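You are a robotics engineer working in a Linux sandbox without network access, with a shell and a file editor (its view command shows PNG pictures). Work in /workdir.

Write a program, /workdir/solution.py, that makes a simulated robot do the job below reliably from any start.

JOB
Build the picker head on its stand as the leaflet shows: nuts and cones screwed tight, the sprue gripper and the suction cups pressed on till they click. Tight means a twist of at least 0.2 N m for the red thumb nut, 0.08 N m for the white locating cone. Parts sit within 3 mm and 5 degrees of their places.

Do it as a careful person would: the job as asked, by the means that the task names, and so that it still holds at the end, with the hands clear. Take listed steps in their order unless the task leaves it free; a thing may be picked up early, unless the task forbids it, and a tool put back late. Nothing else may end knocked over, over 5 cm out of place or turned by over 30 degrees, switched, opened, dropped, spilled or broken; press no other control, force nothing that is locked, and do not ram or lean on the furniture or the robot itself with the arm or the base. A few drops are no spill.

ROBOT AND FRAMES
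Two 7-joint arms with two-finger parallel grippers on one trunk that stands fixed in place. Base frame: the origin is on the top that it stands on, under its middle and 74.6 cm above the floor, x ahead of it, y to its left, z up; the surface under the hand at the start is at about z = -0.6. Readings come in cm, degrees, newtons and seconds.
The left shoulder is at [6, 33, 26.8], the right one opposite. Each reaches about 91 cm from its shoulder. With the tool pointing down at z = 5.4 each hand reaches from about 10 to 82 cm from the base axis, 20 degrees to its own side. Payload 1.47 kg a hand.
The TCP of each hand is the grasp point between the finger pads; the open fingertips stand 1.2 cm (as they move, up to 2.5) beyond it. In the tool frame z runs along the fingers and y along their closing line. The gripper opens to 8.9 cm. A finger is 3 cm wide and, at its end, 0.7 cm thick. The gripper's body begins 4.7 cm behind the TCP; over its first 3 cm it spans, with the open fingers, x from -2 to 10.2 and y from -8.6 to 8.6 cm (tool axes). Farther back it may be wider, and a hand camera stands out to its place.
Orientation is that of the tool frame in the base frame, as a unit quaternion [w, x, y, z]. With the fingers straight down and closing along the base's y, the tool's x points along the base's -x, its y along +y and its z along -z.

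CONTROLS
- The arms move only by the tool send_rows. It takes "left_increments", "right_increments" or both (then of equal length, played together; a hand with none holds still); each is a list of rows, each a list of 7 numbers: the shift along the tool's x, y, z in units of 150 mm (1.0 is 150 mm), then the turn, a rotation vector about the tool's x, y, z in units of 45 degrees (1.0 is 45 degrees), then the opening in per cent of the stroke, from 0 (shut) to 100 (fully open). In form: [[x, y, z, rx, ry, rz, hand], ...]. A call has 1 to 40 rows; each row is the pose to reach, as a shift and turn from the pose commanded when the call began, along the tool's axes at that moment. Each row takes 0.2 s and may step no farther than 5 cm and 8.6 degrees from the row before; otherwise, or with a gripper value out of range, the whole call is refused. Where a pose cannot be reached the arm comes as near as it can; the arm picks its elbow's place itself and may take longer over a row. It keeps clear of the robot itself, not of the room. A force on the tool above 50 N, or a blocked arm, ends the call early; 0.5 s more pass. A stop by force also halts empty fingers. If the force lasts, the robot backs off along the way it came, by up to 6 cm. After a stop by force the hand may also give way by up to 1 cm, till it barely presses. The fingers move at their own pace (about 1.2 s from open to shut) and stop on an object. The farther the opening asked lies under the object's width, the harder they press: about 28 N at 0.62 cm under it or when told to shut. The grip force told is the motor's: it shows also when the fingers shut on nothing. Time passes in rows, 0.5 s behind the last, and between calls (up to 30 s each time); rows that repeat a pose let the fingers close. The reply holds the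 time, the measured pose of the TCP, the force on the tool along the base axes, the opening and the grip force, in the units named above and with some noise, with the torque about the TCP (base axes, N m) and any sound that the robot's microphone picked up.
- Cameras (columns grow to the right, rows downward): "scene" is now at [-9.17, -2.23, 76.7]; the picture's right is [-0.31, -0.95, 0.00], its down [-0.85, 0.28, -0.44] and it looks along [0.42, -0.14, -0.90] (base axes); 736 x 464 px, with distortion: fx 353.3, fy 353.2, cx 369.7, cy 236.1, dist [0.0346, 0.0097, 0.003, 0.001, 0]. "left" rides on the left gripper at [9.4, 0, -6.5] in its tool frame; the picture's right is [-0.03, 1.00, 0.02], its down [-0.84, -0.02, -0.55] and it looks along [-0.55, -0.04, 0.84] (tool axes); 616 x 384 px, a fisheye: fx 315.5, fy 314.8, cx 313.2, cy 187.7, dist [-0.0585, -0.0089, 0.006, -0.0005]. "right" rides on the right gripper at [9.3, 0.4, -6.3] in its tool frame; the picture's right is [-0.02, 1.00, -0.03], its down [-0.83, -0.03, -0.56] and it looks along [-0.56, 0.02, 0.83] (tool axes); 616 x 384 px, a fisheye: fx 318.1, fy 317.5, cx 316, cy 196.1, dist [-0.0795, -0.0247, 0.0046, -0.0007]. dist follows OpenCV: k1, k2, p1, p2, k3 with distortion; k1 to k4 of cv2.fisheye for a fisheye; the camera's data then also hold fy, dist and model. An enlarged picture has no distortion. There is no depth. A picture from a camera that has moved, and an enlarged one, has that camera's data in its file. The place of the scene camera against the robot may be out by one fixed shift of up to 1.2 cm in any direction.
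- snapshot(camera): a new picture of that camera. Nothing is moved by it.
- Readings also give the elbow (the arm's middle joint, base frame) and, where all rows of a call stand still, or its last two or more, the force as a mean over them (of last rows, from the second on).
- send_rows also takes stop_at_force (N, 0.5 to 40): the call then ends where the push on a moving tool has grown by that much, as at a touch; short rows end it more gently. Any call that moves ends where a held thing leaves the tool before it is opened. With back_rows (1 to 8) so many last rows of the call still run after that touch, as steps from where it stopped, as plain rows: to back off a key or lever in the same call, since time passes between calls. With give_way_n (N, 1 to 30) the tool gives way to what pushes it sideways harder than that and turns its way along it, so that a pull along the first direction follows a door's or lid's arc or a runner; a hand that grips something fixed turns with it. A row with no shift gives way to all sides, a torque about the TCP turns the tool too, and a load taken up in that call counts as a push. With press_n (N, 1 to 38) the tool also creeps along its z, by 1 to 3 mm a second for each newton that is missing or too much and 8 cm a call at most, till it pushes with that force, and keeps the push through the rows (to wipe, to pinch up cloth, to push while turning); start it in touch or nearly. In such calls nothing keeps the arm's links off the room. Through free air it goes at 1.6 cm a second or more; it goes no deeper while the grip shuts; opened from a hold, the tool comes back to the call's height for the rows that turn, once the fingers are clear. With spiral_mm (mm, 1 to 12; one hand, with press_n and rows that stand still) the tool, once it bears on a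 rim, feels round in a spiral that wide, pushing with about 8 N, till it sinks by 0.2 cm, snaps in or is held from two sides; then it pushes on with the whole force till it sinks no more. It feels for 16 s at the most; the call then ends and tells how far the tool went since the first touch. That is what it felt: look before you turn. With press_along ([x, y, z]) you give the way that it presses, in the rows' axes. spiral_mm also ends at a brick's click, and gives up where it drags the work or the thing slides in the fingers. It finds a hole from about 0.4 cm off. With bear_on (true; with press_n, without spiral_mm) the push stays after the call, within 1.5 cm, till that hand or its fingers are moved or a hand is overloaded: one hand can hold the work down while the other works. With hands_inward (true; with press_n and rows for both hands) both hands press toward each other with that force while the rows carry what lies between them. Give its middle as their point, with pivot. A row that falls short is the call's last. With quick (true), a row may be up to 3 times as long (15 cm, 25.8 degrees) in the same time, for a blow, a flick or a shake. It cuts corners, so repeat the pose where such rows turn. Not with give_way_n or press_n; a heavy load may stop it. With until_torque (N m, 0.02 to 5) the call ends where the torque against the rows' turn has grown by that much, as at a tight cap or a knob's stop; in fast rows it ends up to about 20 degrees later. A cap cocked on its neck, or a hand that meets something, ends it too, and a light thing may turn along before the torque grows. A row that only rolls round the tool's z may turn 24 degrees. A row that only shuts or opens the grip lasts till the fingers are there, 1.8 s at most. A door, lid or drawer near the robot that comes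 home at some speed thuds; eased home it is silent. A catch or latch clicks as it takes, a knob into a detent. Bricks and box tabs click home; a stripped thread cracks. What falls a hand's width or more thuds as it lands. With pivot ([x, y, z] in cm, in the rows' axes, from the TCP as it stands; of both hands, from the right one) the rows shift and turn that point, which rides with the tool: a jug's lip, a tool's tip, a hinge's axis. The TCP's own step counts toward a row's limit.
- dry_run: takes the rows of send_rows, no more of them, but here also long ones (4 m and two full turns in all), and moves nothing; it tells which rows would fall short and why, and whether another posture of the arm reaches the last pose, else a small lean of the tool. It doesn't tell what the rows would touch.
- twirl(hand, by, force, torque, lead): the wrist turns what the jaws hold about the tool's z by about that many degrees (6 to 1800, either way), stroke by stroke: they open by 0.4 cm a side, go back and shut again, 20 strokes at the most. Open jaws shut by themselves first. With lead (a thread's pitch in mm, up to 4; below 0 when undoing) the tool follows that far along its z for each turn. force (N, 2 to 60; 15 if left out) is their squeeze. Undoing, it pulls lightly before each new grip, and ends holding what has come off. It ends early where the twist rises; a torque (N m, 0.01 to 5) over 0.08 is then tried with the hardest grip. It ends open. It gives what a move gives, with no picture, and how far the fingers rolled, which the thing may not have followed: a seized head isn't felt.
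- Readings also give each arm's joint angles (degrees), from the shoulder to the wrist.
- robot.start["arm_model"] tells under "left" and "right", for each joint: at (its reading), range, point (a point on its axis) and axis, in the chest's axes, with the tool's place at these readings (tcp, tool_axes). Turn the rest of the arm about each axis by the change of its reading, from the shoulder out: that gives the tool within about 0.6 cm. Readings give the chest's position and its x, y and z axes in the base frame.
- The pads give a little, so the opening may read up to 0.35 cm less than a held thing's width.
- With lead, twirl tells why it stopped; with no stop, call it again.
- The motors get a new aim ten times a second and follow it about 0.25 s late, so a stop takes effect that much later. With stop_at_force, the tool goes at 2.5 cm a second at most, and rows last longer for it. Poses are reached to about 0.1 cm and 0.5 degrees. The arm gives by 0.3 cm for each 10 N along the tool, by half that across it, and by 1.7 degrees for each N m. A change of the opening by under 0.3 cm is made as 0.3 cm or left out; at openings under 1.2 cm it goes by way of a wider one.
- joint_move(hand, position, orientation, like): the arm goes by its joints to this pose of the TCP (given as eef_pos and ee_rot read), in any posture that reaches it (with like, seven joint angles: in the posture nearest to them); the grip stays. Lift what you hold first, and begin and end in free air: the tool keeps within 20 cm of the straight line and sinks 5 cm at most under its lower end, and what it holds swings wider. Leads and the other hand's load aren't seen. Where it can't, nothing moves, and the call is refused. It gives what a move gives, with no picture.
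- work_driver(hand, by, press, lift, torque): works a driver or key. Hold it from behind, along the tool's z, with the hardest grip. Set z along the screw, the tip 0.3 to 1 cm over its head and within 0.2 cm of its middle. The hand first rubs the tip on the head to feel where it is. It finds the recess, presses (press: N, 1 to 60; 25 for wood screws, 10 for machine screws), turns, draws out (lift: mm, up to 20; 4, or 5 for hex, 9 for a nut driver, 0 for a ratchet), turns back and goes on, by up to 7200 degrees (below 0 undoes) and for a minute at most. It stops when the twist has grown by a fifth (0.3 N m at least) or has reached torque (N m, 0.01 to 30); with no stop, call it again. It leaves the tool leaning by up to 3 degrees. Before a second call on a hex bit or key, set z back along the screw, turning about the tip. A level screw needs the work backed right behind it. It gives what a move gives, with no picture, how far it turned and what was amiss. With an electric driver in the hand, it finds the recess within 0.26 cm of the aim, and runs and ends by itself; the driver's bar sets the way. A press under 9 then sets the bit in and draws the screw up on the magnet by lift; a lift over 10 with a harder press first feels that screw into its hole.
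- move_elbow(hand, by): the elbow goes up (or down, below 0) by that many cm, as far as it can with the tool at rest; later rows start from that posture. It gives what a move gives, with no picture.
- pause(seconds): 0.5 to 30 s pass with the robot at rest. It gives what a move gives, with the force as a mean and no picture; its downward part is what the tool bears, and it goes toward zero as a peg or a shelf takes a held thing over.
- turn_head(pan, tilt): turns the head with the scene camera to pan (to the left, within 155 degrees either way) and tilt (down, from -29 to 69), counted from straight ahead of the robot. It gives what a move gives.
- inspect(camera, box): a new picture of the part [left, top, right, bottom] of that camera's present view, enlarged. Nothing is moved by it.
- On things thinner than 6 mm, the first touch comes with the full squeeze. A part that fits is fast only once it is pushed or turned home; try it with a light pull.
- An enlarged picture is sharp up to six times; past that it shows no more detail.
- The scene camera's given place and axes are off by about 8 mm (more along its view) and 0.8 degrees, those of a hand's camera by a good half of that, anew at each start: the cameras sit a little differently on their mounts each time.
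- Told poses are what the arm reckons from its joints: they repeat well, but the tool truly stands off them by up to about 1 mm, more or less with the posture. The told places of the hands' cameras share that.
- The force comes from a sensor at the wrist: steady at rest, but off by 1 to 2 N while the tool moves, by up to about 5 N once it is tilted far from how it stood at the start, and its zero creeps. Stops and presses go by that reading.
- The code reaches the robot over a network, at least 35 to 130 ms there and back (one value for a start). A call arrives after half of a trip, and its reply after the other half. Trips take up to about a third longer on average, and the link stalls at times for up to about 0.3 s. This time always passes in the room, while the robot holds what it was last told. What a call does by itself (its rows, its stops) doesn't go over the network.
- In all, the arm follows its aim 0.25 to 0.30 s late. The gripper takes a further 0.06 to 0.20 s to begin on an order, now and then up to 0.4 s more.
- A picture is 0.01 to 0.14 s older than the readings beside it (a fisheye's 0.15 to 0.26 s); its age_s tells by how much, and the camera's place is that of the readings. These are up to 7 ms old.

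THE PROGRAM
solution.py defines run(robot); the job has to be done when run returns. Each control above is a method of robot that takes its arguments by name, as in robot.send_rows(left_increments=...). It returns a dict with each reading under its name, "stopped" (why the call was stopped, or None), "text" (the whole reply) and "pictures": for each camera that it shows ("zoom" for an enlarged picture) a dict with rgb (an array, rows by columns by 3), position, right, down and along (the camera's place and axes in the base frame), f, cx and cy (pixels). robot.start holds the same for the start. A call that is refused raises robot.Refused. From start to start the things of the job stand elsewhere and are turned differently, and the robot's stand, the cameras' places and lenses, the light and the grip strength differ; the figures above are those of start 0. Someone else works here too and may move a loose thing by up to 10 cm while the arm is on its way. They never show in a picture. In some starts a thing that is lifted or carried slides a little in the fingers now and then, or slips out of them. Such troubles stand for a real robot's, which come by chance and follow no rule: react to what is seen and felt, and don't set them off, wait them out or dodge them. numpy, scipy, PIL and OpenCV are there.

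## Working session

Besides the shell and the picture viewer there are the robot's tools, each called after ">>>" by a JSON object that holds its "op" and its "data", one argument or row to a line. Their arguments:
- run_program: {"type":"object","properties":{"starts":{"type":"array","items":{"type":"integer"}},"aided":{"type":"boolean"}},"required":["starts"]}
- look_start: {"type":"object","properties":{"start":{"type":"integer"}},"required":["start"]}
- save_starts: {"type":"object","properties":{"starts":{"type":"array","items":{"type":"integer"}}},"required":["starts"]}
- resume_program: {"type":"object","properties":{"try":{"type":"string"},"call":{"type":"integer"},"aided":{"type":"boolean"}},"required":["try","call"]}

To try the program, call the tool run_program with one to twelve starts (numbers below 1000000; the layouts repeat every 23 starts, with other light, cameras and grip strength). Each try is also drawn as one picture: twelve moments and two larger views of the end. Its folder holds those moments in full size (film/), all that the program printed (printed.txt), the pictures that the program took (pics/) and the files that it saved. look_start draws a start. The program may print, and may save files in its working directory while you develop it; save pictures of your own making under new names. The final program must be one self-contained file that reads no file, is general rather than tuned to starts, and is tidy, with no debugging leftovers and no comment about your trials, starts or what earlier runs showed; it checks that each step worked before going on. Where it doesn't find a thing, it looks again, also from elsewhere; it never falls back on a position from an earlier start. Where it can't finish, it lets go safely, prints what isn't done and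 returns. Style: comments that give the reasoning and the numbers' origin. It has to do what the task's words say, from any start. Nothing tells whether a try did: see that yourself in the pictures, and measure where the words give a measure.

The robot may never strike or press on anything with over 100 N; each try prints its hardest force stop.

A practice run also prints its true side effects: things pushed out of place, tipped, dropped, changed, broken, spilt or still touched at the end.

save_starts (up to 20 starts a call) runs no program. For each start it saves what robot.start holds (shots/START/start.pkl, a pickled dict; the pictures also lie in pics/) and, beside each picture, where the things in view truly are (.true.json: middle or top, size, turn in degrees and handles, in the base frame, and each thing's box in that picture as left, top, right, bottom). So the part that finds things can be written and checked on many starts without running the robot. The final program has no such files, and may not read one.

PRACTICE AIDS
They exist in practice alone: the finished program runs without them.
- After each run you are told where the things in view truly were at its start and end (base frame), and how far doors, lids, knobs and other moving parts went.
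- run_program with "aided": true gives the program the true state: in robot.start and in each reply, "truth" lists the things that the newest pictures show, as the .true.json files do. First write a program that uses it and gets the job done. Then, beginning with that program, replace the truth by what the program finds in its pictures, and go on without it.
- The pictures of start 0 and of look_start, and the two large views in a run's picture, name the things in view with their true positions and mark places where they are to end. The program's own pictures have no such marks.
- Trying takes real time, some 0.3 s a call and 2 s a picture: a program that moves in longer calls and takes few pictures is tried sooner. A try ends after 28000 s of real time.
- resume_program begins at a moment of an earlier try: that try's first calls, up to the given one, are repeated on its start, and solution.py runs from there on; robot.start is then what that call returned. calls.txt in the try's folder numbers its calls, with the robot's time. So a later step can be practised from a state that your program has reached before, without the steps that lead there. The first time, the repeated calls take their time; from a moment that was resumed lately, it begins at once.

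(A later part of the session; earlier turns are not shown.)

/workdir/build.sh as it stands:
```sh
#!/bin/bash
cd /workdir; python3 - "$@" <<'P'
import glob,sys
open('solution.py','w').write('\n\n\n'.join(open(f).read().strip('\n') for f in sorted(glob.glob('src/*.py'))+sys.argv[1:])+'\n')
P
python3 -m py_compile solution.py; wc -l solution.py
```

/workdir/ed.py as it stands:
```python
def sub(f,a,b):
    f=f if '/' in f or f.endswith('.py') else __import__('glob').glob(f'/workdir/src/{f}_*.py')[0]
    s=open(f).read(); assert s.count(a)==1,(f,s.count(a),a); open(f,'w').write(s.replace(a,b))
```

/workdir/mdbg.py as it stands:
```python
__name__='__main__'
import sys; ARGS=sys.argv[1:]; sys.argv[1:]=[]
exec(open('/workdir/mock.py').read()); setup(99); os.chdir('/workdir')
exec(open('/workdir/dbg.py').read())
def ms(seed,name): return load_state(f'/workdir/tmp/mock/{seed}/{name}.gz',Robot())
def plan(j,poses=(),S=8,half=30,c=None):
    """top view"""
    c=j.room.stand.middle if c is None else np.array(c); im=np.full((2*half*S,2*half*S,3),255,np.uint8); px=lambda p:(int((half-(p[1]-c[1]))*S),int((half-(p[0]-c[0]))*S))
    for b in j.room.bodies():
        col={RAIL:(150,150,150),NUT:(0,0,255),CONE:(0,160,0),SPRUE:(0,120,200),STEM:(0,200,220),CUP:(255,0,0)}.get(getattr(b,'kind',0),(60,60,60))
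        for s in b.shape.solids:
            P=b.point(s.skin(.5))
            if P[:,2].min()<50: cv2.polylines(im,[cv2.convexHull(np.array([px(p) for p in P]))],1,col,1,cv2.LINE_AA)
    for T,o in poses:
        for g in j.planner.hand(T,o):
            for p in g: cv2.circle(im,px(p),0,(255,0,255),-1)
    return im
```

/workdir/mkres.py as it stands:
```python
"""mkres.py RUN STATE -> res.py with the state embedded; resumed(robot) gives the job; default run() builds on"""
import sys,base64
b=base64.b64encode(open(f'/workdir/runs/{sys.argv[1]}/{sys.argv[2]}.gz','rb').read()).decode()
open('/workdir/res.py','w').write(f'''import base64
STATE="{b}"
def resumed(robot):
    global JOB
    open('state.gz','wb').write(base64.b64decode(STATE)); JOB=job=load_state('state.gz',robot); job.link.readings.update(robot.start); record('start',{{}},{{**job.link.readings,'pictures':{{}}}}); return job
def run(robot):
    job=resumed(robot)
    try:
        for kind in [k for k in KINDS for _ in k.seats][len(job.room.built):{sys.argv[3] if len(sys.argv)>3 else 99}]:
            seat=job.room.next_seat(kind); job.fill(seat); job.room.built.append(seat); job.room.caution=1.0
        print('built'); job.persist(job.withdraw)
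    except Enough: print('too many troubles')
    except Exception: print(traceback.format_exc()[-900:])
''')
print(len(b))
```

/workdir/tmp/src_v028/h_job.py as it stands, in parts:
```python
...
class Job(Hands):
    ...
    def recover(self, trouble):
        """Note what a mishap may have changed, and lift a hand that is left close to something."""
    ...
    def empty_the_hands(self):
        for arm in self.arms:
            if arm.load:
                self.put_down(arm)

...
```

```bash
cd /workdir && grep -n "Enough\|TROUBLES" harness.py main.py | head; ls runs | tail -5; head -20 runs/028_start20/log.txt | cut -c1-200; cat ed.py
```

```text
main.py:19:class Enough(BaseException): pass
main.py:20:_recover=Job.recover; TROUBLES=[]; MAXT=16
main.py:22:    TROUBLES.append(t)
main.py:23:    if len(TROUBLES)>MAXT: raise Enough
main.py:33:    except Enough: print('too many troubles')
026_start19
026_start20
026_start22
027_start22
028_start20
. 1 1641.5 cpu7 rows R 1 [32.64 -39.91 17.91] F [0.6, -1.3, 0.5] w 2.96 0.1
. 2 1643.5 joint_move R [44.65 -40.28 23.33] F [0.6, -1.0, 0.5] w 2.96 0.1 [-10 -32 -10 156 41 34 -125]
. 3 1645.1 joint_move R [44.90 -53.41 24.14] F [1.0, -1.0, 0.4] w 2.96 0.2 [-7 -27 -18 154 82 8 -115]
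. 4 1646.8 joint_move R [31.84 -58.62 16.12] F [1.0, -1.1, 0.5] w 2.96 0.0 [-7 -22 -23 154 124 -17 -106]
. 5 1648.4 joint_move R [20.36 -45.67 11.98] F [0.7, -1.0, 0.4] w 2.96 0.0 [-0 -18 -33 152 166 -44 -96]
. 6 dry_run R 3
. 8 inspect R {'box': [218, 78, 406, 266]}
. 9 1650.8 rows R 1 [20.48 -45.79 11.89] F [0.8, -1.1, 0.4] w 2.96 0.1
. 10 1654.2 rows R 14 {'stop_at_force': 4} [20.49 -45.86 4.98] F [0.7, -1.1, 0.5] w 2.96 0.0
. 11 1655.5 rows R 1 [20.49 -45.86 4.98] F [0.9, -1.1, 0.4] w 1.56 26.5
. 12 1656.5 rows R 2 [20.49 -45.86 4.98] F [0.8, -1.1, 0.5] w 1.56 26.2
. 13 1657.7 rows R 3 [20.55 -45.89 7.08] F [0.5, -1.2, 0.3] w 1.56 26.1
. 14 1659.0 rows R 3 [20.50 -45.90 12.01] F [1.0, -0.9, 0.1] w 1.56 26.0
. 15 1664.6 joint_move R [23.65 -39.67 18.02] F [0.7, -0.9, 0.1] w 1.56 26.2 [6 -24 -20 147 170 -56 114]
. 16 dry_run R 4
. 17 1666.1 rows R 4 [23.70 -39.65 13.35] F [0.7, -0.9, 0.3] w 1.56 26.3
. 19 inspect R {'box': [214, 172, 394, 352]}
. 20 inspect R {'box': [150, 0, 530, 380]}
. 21 1669.4 rows R 5 {'stop_at_force': 4} [23.91 -39.61 11.25] F [0.7, -1.1, 0.0] w 1.56 26.2
. 22 1670.2 rows R 1 {'stop_at_force': 4} [23.90 -39.63 11.24] F [0.7, -1.1, 0.5] w 1.56 26.5
def sub(f,a,b):
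    f=f if '/' in f or f.endswith('.py') else __import__('glob').glob(f'/workdir/src/{f}_*.py')[0]
    s=open(f).read(); assert s.count(a)==1,(f,s.count(a),a); open(f,'w').write(s.replace(a,b))
```

```bash
cd /workdir && PYTHONPATH=. python3 - <<'EOF'
from ed import sub
sub('h','''        for _ in range(30):
            try:
                self.empty_the_hands()''','''        dead_ends = 0            # three narrow the margins; the others leave room for pushes
        for _ in range(30):
            if dead_ends > 9:
                break
            try:
                self.empty_the_hands()''')
sub('h','''                self.recover(trouble)
                may_be_there |= not any''','''                self.recover(trouble)
                dead_ends += isinstance(trouble, NoRoom)
                may_be_there |= not any''')
EOF
python3 mkres.py 026_start22 f0 7 && ./build.sh harness.py main.py res.py
```

```text
2910792
2764 solution.py
```

>>> {"op": "resume_program", "data": {
  "try": "026_start22",
  "call": 105,
  "aided": true
}}

```text
start 22: the program ran to its end; ended at 1946 s after 695 calls; force stops 0; side effects: none; picture: runs/029_start22/film.png
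truly, at the start (base frame, cm): aluminium rail middle [30.1, -0.9, 0.1], turned -76.0 degrees; aluminium rail middle [22.6, -0.6, 0.1], turned -96.0 degrees; brass cup stem middle [10.0, -46.4, 1.4], turned -149.0 degrees; brass cup stem middle [29.8, -66.3, 1.4], turned -153.0 degrees; brass cup stem middle [27.5, -44.1, 1.4], turned -77.0 degrees; brass cup stem middle [18.8, -43.3, 1.4], turned -71.0 degrees; red thumb nut middle [50.8, 6.7, -0.1], turned 128.0 degrees; white locating cone middle [13.0, -25.6, 0.1], turned 16.0 degrees; red thumb nut middle [30.6, -51.6, -0.1], turned -99.0 degrees; white locating cone middle [41.6, -19.9, 0.1], turned -39.0 degrees; blue suction cup middle [46.7, -51.6, 0.3], turned -103.0 degrees; blue suction cup middle [21.8, -40.2, 0.3], turned 179.0 degrees; blue suction cup middle [45.7, -10.4, 0.3], turned 134.0 degrees; blue suction cup middle [30.1, -33.9, 0.3], turned 58.0 degrees; sprue gripper middle [37.9, -32.6, 0.1], turned 134.0 degrees; leaflet middle [60.7, -25.3, 13.3], turned -92.0 degrees
truly, at the end (base frame, cm): aluminium rail middle [32.8, -23.0, 4.4], turned -93.0 degrees; aluminium rail middle [23.4, -22.5, 4.4], turned -93.0 degrees; brass cup stem middle [10.0, -46.4, 1.4], turned -149.0 degrees; brass cup stem middle [29.8, -66.3, 1.4], turned -153.0 degrees; brass cup stem middle [27.5, -44.1, 1.4], turned -77.0 degrees; brass cup stem middle [18.8, -43.3, 1.4], turned -71.0 degrees; red thumb nut middle [32.8, -23.0, 6.2], turned -105.0 degrees; white locating cone middle [27.8, -27.1, 6.7], turned 99.0 degrees; red thumb nut middle [23.4, -22.5, 6.2], turned -148.0 degrees; white locating cone middle [28.3, -18.5, 6.7], turned 79.0 degrees; blue suction cup middle [46.7, -51.6, 0.3], turned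 -103.0 degrees; blue suction cup middle [21.8, -40.2, 0.3], turned 179.0 degrees; blue suction cup middle [45.7, -10.4, 0.3], turned 134.0 degrees; blue suction cup middle [30.1, -33.9, 0.3], turned 58.0 degrees; sprue gripper middle [28.1, -22.8, 6.0], turned 87.0 degrees; orange paper sensor middle [32.3, 83.7, 0.9], turned -85.0 degrees
Trying again: no part that is needed can be taken.
Trying again: something lies where the locating cone was to go.
Trying again: something lies where the locating cone was to go.
Trying again: something lies where the locating cone was to go.
Trying again: something lies where the locating cone was to go.
Trying again: something lies where the locating cone was to go.
Trying again: something lies where the locating cone was to go.
Trying again: something lies where the locating cone was to go.
Trying again: something lies where the locating cone was to go.
Trying again: something lies where the locating cone was to go.
Trying again: the sprue gripper left the fingers.
built
```

```bash
cd /workdir; grep -n "" runs/029_start22/log.txt | cut -c1-230 | sed -n 1,140p
```

```text
1:=== FILL 0 rail@[32.77 -23.06 4.41]/0 call 0
2:> clear_the_stand 
3: > make_ready (cone@[13.04 -25.63 0.09]/90)
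4:  > move_aside cone@[13.04 -25.63 0.09]/90
5:   < moving cone@[13.04 -25.63 0.09]/90 = None
6:  < move_aside  = False
7: ! make_ready TROUBLE no part that is needed can be taken
8:> recover no part that is needed can be taken
9:> update_map 
10: > survey 
11:  > go_to_any L
12:   < route L = ([54 -29 0 124 25 101 -121])
13:   . 1 198.8 cpu42 joint_move L [23.03 -8.56 27.75] F [-0.1, 0.0, 0.3] w 3.6 0.1 [59 0 2 108 12 80 -28]
14:   . 2 201.5 joint_move L [12.05 5.52 36.38] F [-0.2, -0.1, 0.6] w 3.6 0.0 [55 -29 -0 124 25 101 -121]
15:   . 3 203.2 rows L 1 [12.09 5.52 36.37] F [-0.2, -0.2, 0.4] w 8.88 0.0
16:  < go_to_any  = True
17:  . 5 snapshot L
18:  > go_to_any L
19:   < route L = ([22 -12 0 110 27 95 -115])
20:   . 6 206.9 joint_move L [35.10 8.54 36.33] F [0.3, -0.3, 0.6] w 8.88 0.1 [23 -12 -0 110 27 95 -115]
21:  < go_to_any  = True
22:  . 8 snapshot L
23:  > go_to_any L
24:   < route L = ([-26 -21 -0 118 26 97 -118])
25:   . 9 209.7 joint_move L [39.96 22.75 36.37] F [0.6, 0.0, 0.3] w 8.88 0.0 [-1 -16 -0 114 27 96 -117]
26:   . 10 211.2 joint_move L [38.82 36.56 36.30] F [0.6, -0.4, 0.5] w 8.88 0.1 [-28 -21 1 118 27 97 -119]
27:  < go_to_any  = True
28:  . 12 snapshot L
29:  > go_to_any L
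30:   < route L = ([-86 -29 -0 124 25 101 -121])
31:   . 13 214.9 joint_move L [31.21 50.25 36.33] F [0.6, -0.3, 0.3] w 8.88 0.1 [-53 -25 -2 121 25 99 -119]
32:   . 14 216.5 joint_move L [19.01 57.90 36.28] F [0.7, 0.0, 0.0] w 8.88 0.0 [-86 -29 1 124 26 101 -122]
33:  < go_to_any  = True
34:  . 16 snapshot L
35:  > go_to_any R
36:   < route R = ([-85 -29 -0 124 26 101 -121])
37:   . 17 222.0 joint_move R [19.22 -57.84 36.51] F [-0.4, 1.2, 0.4] w 8.88 0.1 [-87 -29 1 124 26 102 -121]
38:  < go_to_any  = True
39:  . 19 snapshot R
40:  > go_to_any R
41:   < route R = ([-26 -21 -0 118 27 97 -118])
42:   . 20 224.9 joint_move R [31.47 -50.05 36.58] F [-0.6, 1.1, 0.4] w 8.88 0.0 [-53 -25 -2 121 25 99 -118]
43:   . 21 226.5 joint_move R [38.97 -36.17 36.52] F [-0.5, 1.1, 0.3] w 8.88 0.0 [-24 -21 -2 118 26 97 -117]
44:  < go_to_any  = True
45:  . 23 snapshot R
46:  > go_to_any R
47:   < route R = ([23 -12 0 110 27 95 -115])
48:   . 24 229.5 joint_move R [39.97 -22.37 36.55] F [-0.6, 0.3, 0.2] w 8.88 0.2 [-1 -17 -1 114 27 96 -116]
49:   . 25 231.0 joint_move R [34.99 -8.28 36.49] F [-0.6, 0.3, 0.0] w 8.88 0.1 [22 -12 0 110 27 95 -115]
50:  < go_to_any  = True
51:  . 27 snapshot R
52:  > go_to_any R
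53:   < route R = ([55 -29 0 124 26 101 -121])
54:   . 28 234.7 joint_move R [11.87 -5.44 36.50] F [-0.6, -0.6, -0.2] w 8.88 0.1 [55 -29 -0 124 26 101 -121]
55:  < go_to_any  = True
56:  . 30 snapshot R
57: < survey  = 8views
58: MAP (rail@[30.07 -0.91 0.09]/0 rail@[22.55 -0.64 0.09]/0 gripper@[37.84 -32.58 0.10]/90 cone@[41.54 -19.84 0.10]/90 cone@[13.02 -25.63 0.10]/90 stem@[10.04 -46.43 1.42]/0 stem@[29.84 -66.38 1.42]/0 stem@[18.73 -43.25 1.42]/0 s
59:> clear_the_stand 
60: > make_ready (cone@[13.02 -25.63 0.10]/90)
61:  > move_aside cone@[13.02 -25.63 0.10]/90
62:   < moving cone@[13.02 -25.63 0.10]/90 = (L[13.75 -24.75 2.42]y-158p-7o3.4c6.3 G(220,-7,-1.4540291475909095))
63:   > pick cone@[13.02 -25.63 0.10]/90 L[13.75 -24.75 2.42]y-158p-7o3.4c6.3 G(220,-7,-1.4540291475909095)
64:    > approach L[13.75 -24.75 2.42]y-158p-7o3.4c6.3
65:     . 31 267.6 cpu57 rows L 1 [19.01 57.93 36.36] F [0.4, -0.1, -0.1] w 3.4 0.2
66:     < route L = ([-28 -21 1 118 27 98 -119] [82 23 0 115 8 28 96])
67:     < route R = ([-165 -14 -0 103 -0 91 0])
68:     . 32 271.2 joint_move R [32.43 -18.72 36.78] F [-0.5, 0.4, 0.0] w 8.88 0.0 [11 -26 -0 120 20 99 -97]
69:     . 33 273.1 joint_move R [35.99 -44.55 37.32] F [-0.3, 0.9, 0.4] w 8.88 0.1 [-31 -23 -2 116 15 97 -72]
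70:     . 34 275.6 joint_move R [18.12 -65.37 38.02] F [-0.5, 0.5, 0.7] w 8.88 0.0 [-74 -20 -3 111 9 95 -47]
71:     . 35 278.1 joint_move R [-11.21 -66.04 38.88] F [0.0, 0.1, 0.1] w 8.88 0.1 [-116 -16 -4 107 4 93 -23]
72:     . 36 279.8 joint_move R [-32.62 -43.29 40.00] F [-0.1, -0.2, 0.1] w 8.88 0.0 [-159 -14 -5 103 -1 91 1] UNLIKE [-165 -14 -0 103 -0 91 0]
73:     . 37 282.1 joint_move L [31.14 50.31 36.40] F [0.6, -0.2, 0.2] w 3.4 0.1 [-54 -25 -2 121 25 99 -119]
74:     . 38 283.6 joint_move L [38.76 36.51 36.21] F [0.6, -0.1, 0.2] w 3.4 0.0 [-28 -21 2 118 27 98 -119]
75:     . 39 285.9 joint_move L [46.75 18.54 27.54] F [0.2, 0.0, 0.3] w 3.4 0.0 [8 -6 1 117 20 74 -47]
76:     . 40 288.2 joint_move L [39.62 -6.42 18.40] F [0.5, -0.2, 0.2] w 3.4 0.1 [41 8 5 116 13 51 25]
77:     . 41 290.5 joint_move L [13.66 -24.67 9.42] F [0.4, 0.3, -0.1] w 3.4 0.1 [81 23 1 116 7 28 97]
78:     . 42 dry_run L 3
79:    > locate L cone@[13.02 -25.63 0.10]/90
80:     . 44 inspect L {'box': [184, 82, 377, 275]}
81:     ~ fit_resting cone@[12.35 -25.90 0.09]/90 moved [0.09 0.03 -0.00] [0.00 -0.00 0.41] share 0.25
82:     ~ fit_resting cone@[13.04 -25.69 0.10]/90 moved [0.08 0.04 0.00] [-0.00 0.00 0.38] share 0.91
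83:     ~ fit_resting cone@[14.42 -24.63 2.35]/0 moved [0.03 0.02 -0.00] [-0.00 -0.00 -0.00] share 0.28
84:     ~ fit_resting cone@[13.04 -25.69 0.10]/90 moved [0.02 0.04 0.00] [-0.00 0.00 0.17] share 0.91
85:     ~ fit_resting cone@[12.30 -25.92 0.10]/90 moved [0.08 0.01 -0.00] [0.00 -0.00 0.02] share 0.24
86:     ~ fit_resting cone@[13.04 -25.69 0.10]/90 moved [0.00 0.00 0.00] [-0.00 0.00 0.01] share 0.90
87:     ~ fit_resting cone@[12.13 -25.99 0.10]/90 moved [-0.01 0.00 0.00] [-0.00 0.00 -0.09] share 0.21
88:    < locate  = cone@[13.04 -25.69 0.10]/90
89:    . 45 293.5 rows L 1 [13.77 -24.81 9.42] F [0.3, -0.1, 0.2] w 3.4 0.0
90:    . 46 296.9 rows L 14 {'stop_at_force': 4} [13.78 -24.83 2.44] F [0.2, -0.1, 0.2] w 3.4 0.0
91:    . 47 298.4 rows L 1 [13.78 -24.82 2.43] F [0.3, -0.1, 0.1] w 1.93 22.9
92:    . 48 300.3 rows L 2 [13.89 -24.82 2.40] F [0.1, 0.2, 0.4] w 1.93 22.4
93:    . 49 301.8 rows L 4 [13.88 -24.86 4.54] F [0.2, 0.0, 0.0] w 1.93 23.1
94:    . 50 303.0 rows L 3 [13.89 -24.76 9.39] F [0.2, 0.8, -0.6] w 1.93 22.0
95:   > put_down L
96:    > approach L[38.61 4.47 2.43]y0p-7o3.4c0.0
97:     < route L = ([81 18 0 113 6 35 98] [43 3 0 140 -8 33 -131])
98:     . 51 304.7 joint_move L [13.86 -24.80 14.41] F [0.2, -0.1, 0.2] w 1.88 21.0 [81 18 0 113 6 34 98]
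99:     . 52 310.0 joint_move L [38.61 4.45 9.41] F [-0.2, -0.1, -0.2] w 1.88 20.8 [38 3 4 140 -8 33 -130]
100:     . 53 dry_run L 3
101:    > measure_load L
102:     . 55 inspect L {'box': [193, 147, 430, 384]}
103:     ~ fit_held cone@[39.76 4.52 7.06]/90 moved [-0.03 0.03 -0.01] [-0.00 -0.07 -0.07] share 0.23
104:     ~ fit_held cone@[39.94 4.46 7.73]/88 moved [-0.06 0.02 0.03] [0.00 -0.54 0.07] share 0.30
105:     ~ fit_held cone@[40.10 4.49 6.52]/72 moved [-0.07 0.04 0.02] [-0.02 0.25 -0.05] share 0.37
106:     ~ fit_held cone@[39.39 4.47 6.65]/44 moved [-0.13 0.02 0.04] [-0.01 0.43 -0.01] share 0.44
107:    . 56 313.7 cpu2 rows L 1 [38.61 4.44 9.41] F [-0.1, 0.1, -0.2] w 1.88 21.1
108:    . 57 316.8 rows L 13 {'stop_at_force': 4} [38.58 4.37 4.72] F [-0.1, 0.4, 0.4] w 1.88 21.0 STOP: stopped in row 12 (left hand): the force on the tool changed by as much as was asked
109:    . 58 318.3 rows L 4 [38.55 4.40 6.87] F [0.0, 0.1, -0.3] w 1.88 20.4
110:    . 59 319.6 rows L 3 [38.54 4.44 11.70] F [-0.1, 0.0, -0.3] w 1.88 21.0
111:   ! put_down TROUBLE something lies where the locating cone was to go
112:> recover something lies where the locating cone was to go
113:> put_down L
114: > approach L[38.89 10.37 2.44]y0p-7o3.4c0.3
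115:  < route L = ([36 -3 0 147 -7 31 -138])
116:  . 60 324.5 cpu4 joint_move L [38.82 10.45 9.42] F [0.0, 0.3, -0.2] w 1.88 20.1 [34 -3 2 147 -7 31 -138]
117:  . 61 dry_run L 3
118: > measure_load L
119:  . 63 inspect L {'box': [196, 147, 432, 384]}
120:  ~ fit_held cone@[40.04 10.50 7.07]/90 moved [-0.02 -0.02 -0.01] [-0.00 -0.01 0.01] share 0.25
121:  ~ fit_held cone@[40.70 10.51 7.23]/87 moved [-0.01 -0.00 0.00] [-0.00 -0.51 -0.02] share 0.27
122:  ~ fit_held cone@[40.44 10.47 6.52]/73 moved [-0.17 -0.05 0.06] [-0.02 -0.00 -0.07] share 0.30
123:  ~ fit_held cone@[39.65 10.52 6.96]/45 moved [0.14 -0.00 -0.04] [-0.00 -0.68 -0.00] share 0.43
124: . 64 328.1 rows L 1 [38.86 10.40 9.40] F [0.0, 0.2, -0.1] w 1.88 21.1
125: . 65 331.2 rows L 13 {'stop_at_force': 4} [38.85 10.30 4.75] F [-0.3, 0.5, 0.6] w 1.88 20.4 STOP: stopped in row 12 (left hand): the force on the tool changed by as much as was asked
126: . 66 332.4 rows L 3 [38.79 10.36 6.87] F [0.1, 0.2, -0.2] w 1.88 21.0
127: . 67 333.7 rows L 3 [38.82 10.36 11.74] F [0.0, 0.0, -0.3] w 1.88 20.8
128:! put_down TROUBLE something lies where the locating cone was to go
129:> recover something lies where the locating cone was to go
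130:> put_down L
131: > approach L[35.30 13.99 2.43]y30p-7o3.4c0.6
132:  < route L = ([35 -11 0 154 -11 34 -106])
133:  . 68 342.8 cpu8 joint_move L [35.31 13.97 9.46] F [-0.2, 0.1, -0.3] w 1.88 20.9 [34 -11 1 154 -10 34 -106]
134:  . 69 dry_run L 3
135: > measure_load L
136:  . 71 inspect L {'box': [195, 148, 430, 384]}
137:  ~ fit_held cone@[36.26 14.63 7.10]/90 moved [-0.03 -0.00 -0.01] [0.04 -0.07 -0.05] share 0.21
138:  ~ fit_held cone@[36.87 14.92 7.76]/94 moved [0.09 0.04 -0.05] [-0.18 0.30 0.04] share 0.25
139:  ~ fit_held cone@[37.05 15.04 8.02]/104 moved [0.01 0.01 0.02] [0.29 -0.53 0.04] share 0.33
140:  ~ fit_held cone@[36.31 14.60 6.50]/47 moved [-0.00 0.00 -0.03] [0.14 -0.16 0.04] share 0.54
```

```bash
cd /workdir && cat tmp/u5.py; grep -n "def fit_held" -A32 src/*.py; grep -n "" runs/029_start22/log.txt | cut -c1-200 | sed -n 141,290p | grep -v "dry_run\|route"
```

```text
exec(open('/workdir/mdbg.py').read())
def records(run):
    f=open(run+'/rec.pkl','rb')
    while True:
        try: yield pickle.load(f)
        except EOFError: return
ims=[]
for spec in ARGS:
    run,ns=spec.split(':'); ns=[int(x) for x in ns.split(',')]; n=-1; last=None
    for c,a,r in records('runs/'+run):
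        if isinstance(r,str): continue
        n+=1
        if c in('inspect','snapshot'): last=(n,list(r['pictures'].values())[0])
        if n in ns:
            im=cv2.imdecode(last[1]['rgb'],-1)[...,::-1]; im=cv2.resize(im,(400*im.shape[1]//im.shape[0],400),interpolation=cv2.INTER_AREA); cv2.putText(im,str(last[0]),(5,20),0,.6,(0,0,255)); ims.append(im)
cv2.imwrite('tmp/u5.png',np.hstack(ims))
src/e_finding.py:193:def fit_held(view, part, tool_axes):
src/e_finding.py-194-    """A held part's exact place. It can only have slid along the pads and swung about their
src/e_finding.py-195-    closing line; each wider swing is believed only if it explains the picture clearly better."""
src/e_finding.py-196-    seen = search_body([view], [part], 0.2, 0.04, axes=tool_axes.T[:2])
src/e_finding.py-197-    seen, best = fit_body([view], seen, [0.1, 0.05, 0.04, 0.5, 1, 0.5], (), tool_axes, 0.1)
src/e_finding.py-198-    part = seen if best > 0.6 else part
src/e_finding.py-199-    for most, enough in ((4, 0.88), (24, 0.8), (100, 0.5)):
src/e_finding.py-200-        if best > enough:
src/e_finding.py-201-            break
src/e_finding.py-202-        guesses = [part.at(part.pose.turned(turn(tool_axes[:, 1], swing), part.grip_point))
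src/e_finding.py-203-                   for swing in spaced(-most, most, 8 / part.radius)]
src/e_finding.py-204-        slid = search_body([view], guesses, 0.9, 0.08, axes=tool_axes.T[::2])
src/e_finding.py-205-        slid, share = fit_body([view], slid, [0.4, 0.1, 0.4, 0.5, 6, 0.5], (), tool_axes)
src/e_finding.py-206-        if share > max(best + 0.12, 0.5 + most / 500):
src/e_finding.py-207-            seen = slid
src/e_finding.py-208-        best = max(best, share)
src/e_finding.py-209-    return seen
src/e_finding.py-210-
src/e_finding.py-211-
src/e_finding.py-212-def best_views(views, body, others, count=3):
src/e_finding.py-213-    """The views that show the most of a body, and from nearest."""
src/e_finding.py-214-    def worth(view):
src/e_finding.py-215-        points = body.skin(1.5)
src/e_finding.py-216-        seen = view.shows(view.project(points)) & in_sight(points, view.pose.p, others)
src/e_finding.py-217-        return seen.mean() * view.pixels_per_cm(body.middle) * sample(
src/e_finding.py-218-            view.unhidden, view.project(points)[None]).mean()
src/e_finding.py-219-
src/e_finding.py-220-    return sorted(views, key=worth)[-count:]
src/e_finding.py-221-
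src/e_finding.py-222-
src/e_finding.py-223-def pick_out(chart, kind, scale, level, others):
src/e_finding.py-224-    """How sure the most likely part of a kind on a chart is, and that part. Its colour gives up
src/e_finding.py-225-    to 0.5 and its edges up to 1, so a part in plain view comes to more than 1."""
141: . 72 346.5 rows L 1 [35.38 13.97 9.42] F [0.0, -0.1, -0.2] w 1.88 21.0
142: . 73 349.5 rows L 13 {'stop_at_force': 4} [35.35 13.97 4.68] F [-0.1, 0.1, -0.3] w 1.88 20.9 STOP: stopped in row 12 (left hand): the force on the tool changed by as much as was asked
143: . 74 350.8 rows L 3 [35.36 13.99 6.81] F [-0.1, 0.3, -0.3] w 1.88 20.6
144: . 75 352.1 rows L 3 [35.34 13.93 11.72] F [0.0, 0.1, -0.1] w 1.88 21.0
145:! put_down TROUBLE something lies where the locating cone was to go
146:> recover something lies where the locating cone was to go
147:> put_down L
148: > approach L[33.27 17.90 2.45]y120p-6o3.4c0.8
150:  . 76 365.8 cpu11 joint_move L [33.31 17.89 9.46] F [-0.1, 0.0, -0.1] w 1.88 20.6 [29 -13 2 154 -4 44 -26]
152: > measure_load L
153:  . 79 inspect L {'box': [195, 147, 432, 384]}
154:  ~ fit_held cone@[32.66 18.80 7.09]/90 moved [-0.01 -0.00 0.00] [0.01 0.01 -0.04] share 0.25
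155:  ~ fit_held cone@[32.28 19.49 7.43]/91 moved [-0.02 0.04 -0.03] [0.96 0.55 0.02] share 0.24
156:  ~ fit_held cone@[32.39 19.31 6.51]/74 moved [-0.04 0.08 -0.04] [1.07 0.62 0.03] share 0.28
157:  ~ fit_held cone@[32.71 18.72 6.52]/41 moved [-0.02 0.01 -0.01] [0.55 0.26 -0.04] share 0.47
158: . 80 369.5 rows L 1 [33.32 17.89 9.43] F [-0.3, 0.1, -0.1] w 1.88 20.9
159: . 81 372.6 rows L 13 {'stop_at_force': 4} [33.21 17.95 4.68] F [-0.3, 0.2, -0.2] w 1.88 20.6 STOP: stopped in row 12 (left hand): the force on the tool changed by as much as was asked
160: . 82 373.8 rows L 3 [33.18 17.95 6.85] F [-0.2, 0.1, -0.1] w 1.88 20.8
161: . 83 375.1 rows L 3 [33.20 17.97 11.74] F [-0.1, 0.1, -0.1] w 1.88 20.9
162:! put_down TROUBLE something lies where the locating cone was to go
163:> recover something lies where the locating cone was to go
164:> put_down L
165: > approach L[40.36 0.26 2.45]y0p-6o3.4c1.0
167:  . 84 390.9 cpu13 joint_move L [40.39 0.26 9.44] F [-0.2, 0.2, -0.4] w 1.88 20.8 [44 10 1 131 -8 35 -128]
169: > measure_load L
170:  . 87 inspect L {'box': [195, 147, 432, 384]}
171:  ~ fit_held cone@[41.51 0.37 7.08]/90 moved [0.00 -0.01 -0.00] [0.00 -0.01 -0.01] share 0.22
172:  ~ fit_held cone@[41.95 0.35 7.60]/91 moved [-0.01 -0.04 -0.04] [0.00 -0.50 0.02] share 0.25
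173:  ~ fit_held cone@[41.90 0.36 6.55]/74 moved [-0.24 -0.03 0.16] [-0.00 -1.02 -0.03] share 0.34
174:  ~ fit_held cone@[41.16 0.40 6.89]/46 moved [-0.05 0.02 0.03] [-0.01 -0.84 -0.02] share 0.46
175: . 88 394.6 rows L 1 [40.36 0.18 9.52] F [-0.1, 0.0, -0.4] w 1.88 21.0
176: . 89 397.7 rows L 13 {'stop_at_force': 4} [40.28 0.30 4.44] F [-0.2, 0.0, -0.3] w 1.88 20.7 STOP: stopped in row 13 (left hand): the force on the tool changed by as much as was asked
177: . 90 399.2 rows L 4 [40.33 0.28 6.61] F [-0.1, 0.1, -0.4] w 1.88 21.3
178: . 91 400.4 rows L 3 [40.29 0.34 11.52] F [0.1, 0.2, -0.3] w 1.88 20.7
179:! put_down TROUBLE something lies where the locating cone was to go
180:> recover something lies where the locating cone was to go
181:> put_down L
182: > approach L[41.43 15.67 2.45]y30p-6o3.4c1.3
184:  . 92 418.7 cpu17 joint_move L [41.47 15.76 9.47] F [-0.2, 0.1, -0.2] w 1.88 20.4 [36 -3 -8 146 -11 34 -114] UNLIKE [28 -3 0 146 -10 34 -114]
186: > measure_load L
187:  . 95 inspect L {'box': [197, 148, 432, 384]}
188:  ~ fit_held cone@[42.35 16.31 7.10]/90 moved [0.00 0.00 0.00] [-0.01 0.02 -0.00] share 0.26
189:  ~ fit_held cone@[43.27 16.89 7.09]/87 moved [0.12 0.03 -0.09] [-0.41 0.71 0.01] share 0.26
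190:  ~ fit_held cone@[43.16 16.86 7.54]/68 moved [-0.00 -0.02 -0.04] [-0.17 0.30 0.01] share 0.26
191:  ~ fit_held cone@[42.36 16.38 6.60]/45 moved [0.02 -0.02 -0.00] [0.17 -0.26 0.02] share 0.46
192: . 96 422.3 rows L 1 [41.44 15.80 9.41] F [-0.1, 0.2, -0.2] w 1.88 20.5
193: . 97 425.5 rows L 13 {'stop_at_force': 4} [41.50 15.75 4.38] F [-0.2, 0.2, -0.3] w 1.88 20.9 STOP: stopped in row 13 (left hand): the force on the tool changed by as much as was asked
194: . 98 427.0 rows L 4 [41.46 15.75 6.47] F [-0.2, 0.3, -0.3] w 1.88 20.6
195: . 99 428.2 rows L 3 [41.48 15.71 11.41] F [-0.1, 0.2, -0.2] w 1.88 21.1
196:! put_down TROUBLE something lies where the locating cone was to go
197:> recover something lies where the locating cone was to go
198:> put_down L
199: > approach L[35.33 21.83 2.46]y120p-6o3.4c1.6
201:  . 100 451.2 cpu21 joint_move L [35.33 21.81 9.46] F [-0.2, 0.2, -0.1] w 1.88 21.1 [25 -13 -2 154 -6 44 -32]
203: > measure_load L
204:  . 103 inspect L {'box': [194, 146, 431, 384]}
205:  ~ fit_held cone@[34.73 22.73 7.10]/90 moved [-0.01 0.01 0.00] [-0.00 -0.00 0.02] share 0.11
206:  ~ fit_held cone@[34.44 23.33 8.17]/87 moved [0.04 -0.06 0.06] [-1.07 -0.61 -0.03] share 0.26
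207:  ~ fit_held cone@[34.63 23.00 8.37]/75 moved [0.05 -0.08 0.18] [1.98 1.14 0.01] share 0.24
208:  ~ fit_held cone@[35.23 22.01 7.40]/48 moved [0.05 -0.03 0.04] [0.62 0.39 0.04] share 0.35
209: . 104 455.0 cpu2 rows L 1 [35.35 21.80 9.45] F [-0.3, 0.0, -0.1] w 1.88 20.3
210: . 105 458.2 rows L 13 {'stop_at_force': 4} [35.39 21.82 4.21] F [-0.3, 0.2, -0.1] w 1.88 21.3 STOP: stopped in row 13 (left hand): the force on the tool changed by as much as was asked
211: . 106 459.7 rows L 4 [35.40 21.79 6.37] F [-0.3, 0.1, -0.3] w 1.88 21.3
212: . 107 460.9 rows L 3 [35.36 21.74 11.28] F [-0.3, 0.2, -0.2] w 1.88 20.9
213:! put_down TROUBLE something lies where the locating cone was to go
214:> recover something lies where the locating cone was to go
215:> put_down L
216: > approach L[31.24 21.92 2.45]y-120p-6o3.4c1.5
218:  . 108 482.5 cpu19 joint_move L [31.22 21.90 9.42] F [0.0, 0.3, -0.1] w 1.84 20.3 [20 -24 0 165 10 41 73]
220: > measure_load L
221:  . 111 inspect L {'box': [194, 147, 430, 384]}
222:  ~ fit_held cone@[30.75 20.88 7.05]/90 moved [-0.00 0.01 -0.01] [-0.12 0.07 0.02] share 0.26
223:  ~ fit_held cone@[30.51 20.63 7.97]/93 moved [-0.06 -0.00 0.01] [0.68 -0.38 0.09] share 0.35
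224:  ~ fit_held cone@[30.47 20.45 6.38]/70 moved [0.02 0.01 0.01] [0.45 -0.25 -0.02] share 0.43
225:  ~ fit_held cone@[31.02 21.31 6.69]/41 moved [0.04 -0.04 0.01] [-0.82 0.48 -0.01] share 0.46
226: . 112 486.1 rows L 1 [31.26 21.98 9.51] F [-0.1, 0.2, -0.1] w 1.84 21.0
227: . 113 489.4 rows L 13 {'stop_at_force': 4} [31.16 22.03 3.98] F [-0.1, 0.2, -0.1] w 1.88 20.7 STOP: stopped in row 13 (left hand): the force on the tool changed by as much as was asked
228: . 114 490.8 rows L 4 [31.14 21.97 6.15] F [0.0, 0.1, -0.3] w 1.88 20.8
229: . 115 492.1 rows L 3 [31.15 21.97 11.07] F [0.0, 0.0, -0.2] w 1.88 21.2
230:! put_down TROUBLE something lies where the locating cone was to go
231:> recover something lies where the locating cone was to go
232:> put_down L
233: > approach L[35.85 13.62 2.45]y60p-6o3.4c2.3
235:  . 116 524.6 cpu29 joint_move L [35.85 13.59 9.44] F [-0.3, 0.3, -0.2] w 1.84 21.0 [39 -8 -4 150 -11 39 -75]
237: > measure_load L
238:  . 119 inspect L {'box': [196, 147, 432, 384]}
239:  ~ fit_held cone@[36.38 14.64 7.07]/90 moved [-0.01 0.01 -0.01] [0.03 -0.02 0.02] share 0.28
240:  ~ fit_held cone@[36.53 14.93 7.18]/87 moved [0.02 0.01 -0.01] [0.86 -0.50 -0.02] share 0.34
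241:  ~ fit_held cone@[36.12 14.22 7.12]/71 moved [-0.00 -0.03 -0.16] [-1.62 0.88 -0.14] share 0.37
242:  ~ fit_held cone@[36.22 14.40 6.56]/41 moved [-0.04 -0.08 0.06] [0.43 -0.24 0.01] share 0.41
243: . 120 528.2 rows L 1 [35.78 13.61 9.45] F [-0.2, 0.3, -0.3] w 1.84 20.6
244: . 121 531.6 rows L 13 {'stop_at_force': 4} [35.82 13.64 3.79] F [-0.2, 0.2, -0.4] w 1.84 20.4 STOP: stopped in row 13 (left hand): the force on the tool changed by as much as was asked
245: . 122 533.1 rows L 4 [35.83 13.54 5.89] F [-0.1, 0.3, -0.3] w 1.84 20.3
246: . 123 534.4 rows L 3 [35.82 13.58 10.84] F [-0.1, 0.2, -0.3] w 1.84 21.0
247:! put_down TROUBLE something lies where the locating cone was to go
248:> recover something lies where the locating cone was to go
249:> put_down L
250: > approach L[28.74 17.89 2.46]y90p-6o3.4c1.4
252:  . 124 555.3 cpu19 joint_move L [28.77 17.90 9.48] F [-0.3, 0.1, -0.2] w 1.84 20.5 [36 -23 1 163 -6 44 -48]
254: > measure_load L
255:  . 127 inspect L {'box': [195, 148, 430, 384]}
256:  ~ fit_held cone@[28.65 18.95 7.09]/90 moved [-0.00 -0.03 -0.00] [0.09 -0.00 -0.07] share 0.34
257:  ~ fit_held cone@[28.72 19.45 7.80]/94 moved [0.03 0.12 -0.05] [0.31 -0.00 0.03] share 0.38
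258:  ~ fit_held cone@[28.70 19.48 6.41]/72 moved [0.01 0.10 0.01] [1.27 0.02 0.04] share 0.43
259:  ~ fit_held cone@[28.66 18.89 6.53]/45 moved [-0.03 -0.07 0.01] [0.32 -0.01 -0.01] share 0.43
260: . 128 559.0 rows L 1 [28.76 17.99 9.47] F [-0.3, 0.2, -0.1] w 1.84 21.1
261: . 129 562.3 rows L 13 {'stop_at_force': 4} [28.84 17.92 3.38] F [-1.2, -1.4, 2.6] w 1.84 20.1
262: . 130 564.4 rows L 11 {'stop_at_force': 3} [28.77 18.06 2.72] F [-0.4, 0.2, 0.9] w 1.76 18.3 STOP: stopped in row 7 (left hand): the force on the tool changed by as much as was asked
263: . 131 565.6 rows L 1 [28.77 18.06 2.71] F [-0.3, 0.1, -0.1] w 3.35 0.0
264: . 132 567.1 rows L 4 [28.79 18.04 4.85] F [-0.2, 0.1, -0.2] w 3.35 0.0
265: . 133 568.4 rows L 3 [28.75 18.02 9.83] F [-0.2, 0.3, 0.1] w 3.35 0.0
266:> update_map 
267: > survey 
268:  > go_to_any L
270:   . 134 571.1 joint_move L [25.08 9.82 21.82] F [-0.4, 0.4, -0.3] w 3.35 0.1 [59 -26 3 143 -15 72 35]
271:   . 135 573.6 joint_move L [18.34 7.22 36.40] F [-0.2, 0.4, -0.2] w 3.35 0.0 [82 -28 4 124 -24 100 119]
272:   . 136 575.3 rows L 1 [18.35 7.21 36.39] F [-0.3, 0.3, -0.4] w 8.88 0.0
273:  < go_to_any  = True
274:  . 138 snapshot L
275:  > go_to_any L
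277:   . 139 578.6 joint_move L [41.69 18.62 36.36] F [-0.7, 0.4, -0.4] w 8.88 0.0 [39 -11 0 110 -27 95 115]
278:  < go_to_any  = True
279:  . 141 snapshot L
280:  > go_to_any L
282:   . 142 581.7 joint_move L [37.08 45.66 36.39] F [-0.6, 0.1, 0.1] w 8.88 0.0 [-3 -20 1 117 -26 97 117]
283:  < go_to_any  = True
284:  . 144 snapshot L
285:  > go_to_any L
287:   . 145 585.3 joint_move L [26.48 56.33 36.45] F [-0.5, 0.2, 0.3] w 8.88 0.1 [-28 -24 0 121 -26 98 119]
288:   . 146 586.6 joint_move L [13.08 60.64 36.30] F [-0.3, 0.2, 0.4] w 8.88 0.0 [-53 -28 -0 123 -25 101 121]
289:  < go_to_any  = True
290:  . 148 snapshot L
```

```bash
cd /workdir && python3 tmp/u5.py 029_start22:44,55,63,71
```

```text
(no output)
```

View /workdir/tmp/u5.png

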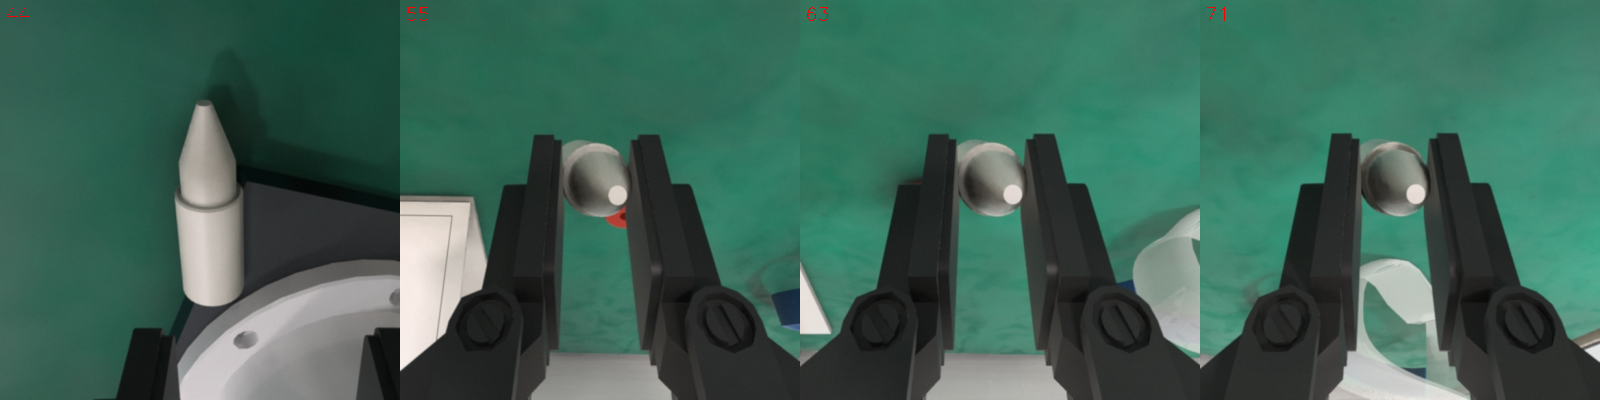

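```bash
cd /workdir && python3 - <<'EOF'
import glob,re,collections
import numpy as np
best=collections.defaultdict(list)
for f in glob.glob('runs/02[3468]_start*/log.txt'):
    cur=None
    for l in open(f):
        m=re.search(r'~ fit_held (\w+)@.*share ([\d.]+)',l)
        if m: cur=(m[1],max(float(m[2]),cur[1] if cur else 0))
        elif cur: best[cur[0]].append(cur[1]); cur=None
for k,v in best.items(): print(k,len(v),np.round(np.sort(v)[:8],2),np.median(v))
EOF
grep -n "fit_held\|measure_load" src/*.py mock.py *.py | grep -v "^solution\|^res" | cut -c1-170
```

```text
cone 101 [0.45 0.48 0.63 0.72 0.72 0.73 0.73 0.73] 0.84
nut 63 [0.6  0.67 0.72 0.8  0.83 0.84 0.84 0.85] 0.91
cup 133 [0.   0.   0.56 0.57 0.59 0.6  0.6  0.61] 0.75
rail 48 [0.77 0.9  0.91 0.92 0.92 0.93 0.94 0.95] 0.97
gripper 58 [0.61 0.63 0.65 0.66 0.66 0.67 0.68 0.68] 0.78
stem 110 [0.4  0.7  0.71 0.71 0.72 0.73 0.73 0.74] 0.89
src/e_finding.py:193:def fit_held(view, part, tool_axes):
src/h_job.py:303:    def measure_load(self, arm):
src/h_job.py:314:        arm.load = arm.load.at(tool.inverse() @ fit_held(view, part, tool.R).pose)
src/h_job.py:327:            self.measure_load(arm)
src/h_job.py:414:        self.measure_load(arm)
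mock.py:73:Hands.look_along_bench=lambda s:ROOM.bench; Job.measure_load=lambda s,a:None; Job.seat_as_seen=lambda s,v,seat,o=():seat; Hands.view=lambda *a:None; Arm.pictur
main.py:2:trace(Job,'calibrate','feel_plate','update_map','locate','pick','measure_load','put_down','move_aside','clear_the_stand','insert','screw_tight','press_home','in
mock.py:73:Hands.look_along_bench=lambda s:ROOM.bench; Job.measure_load=lambda s,a:None; Job.seat_as_seen=lambda s,v,seat,o=():seat; Hands.view=lambda *a:None; Arm.pictur
```

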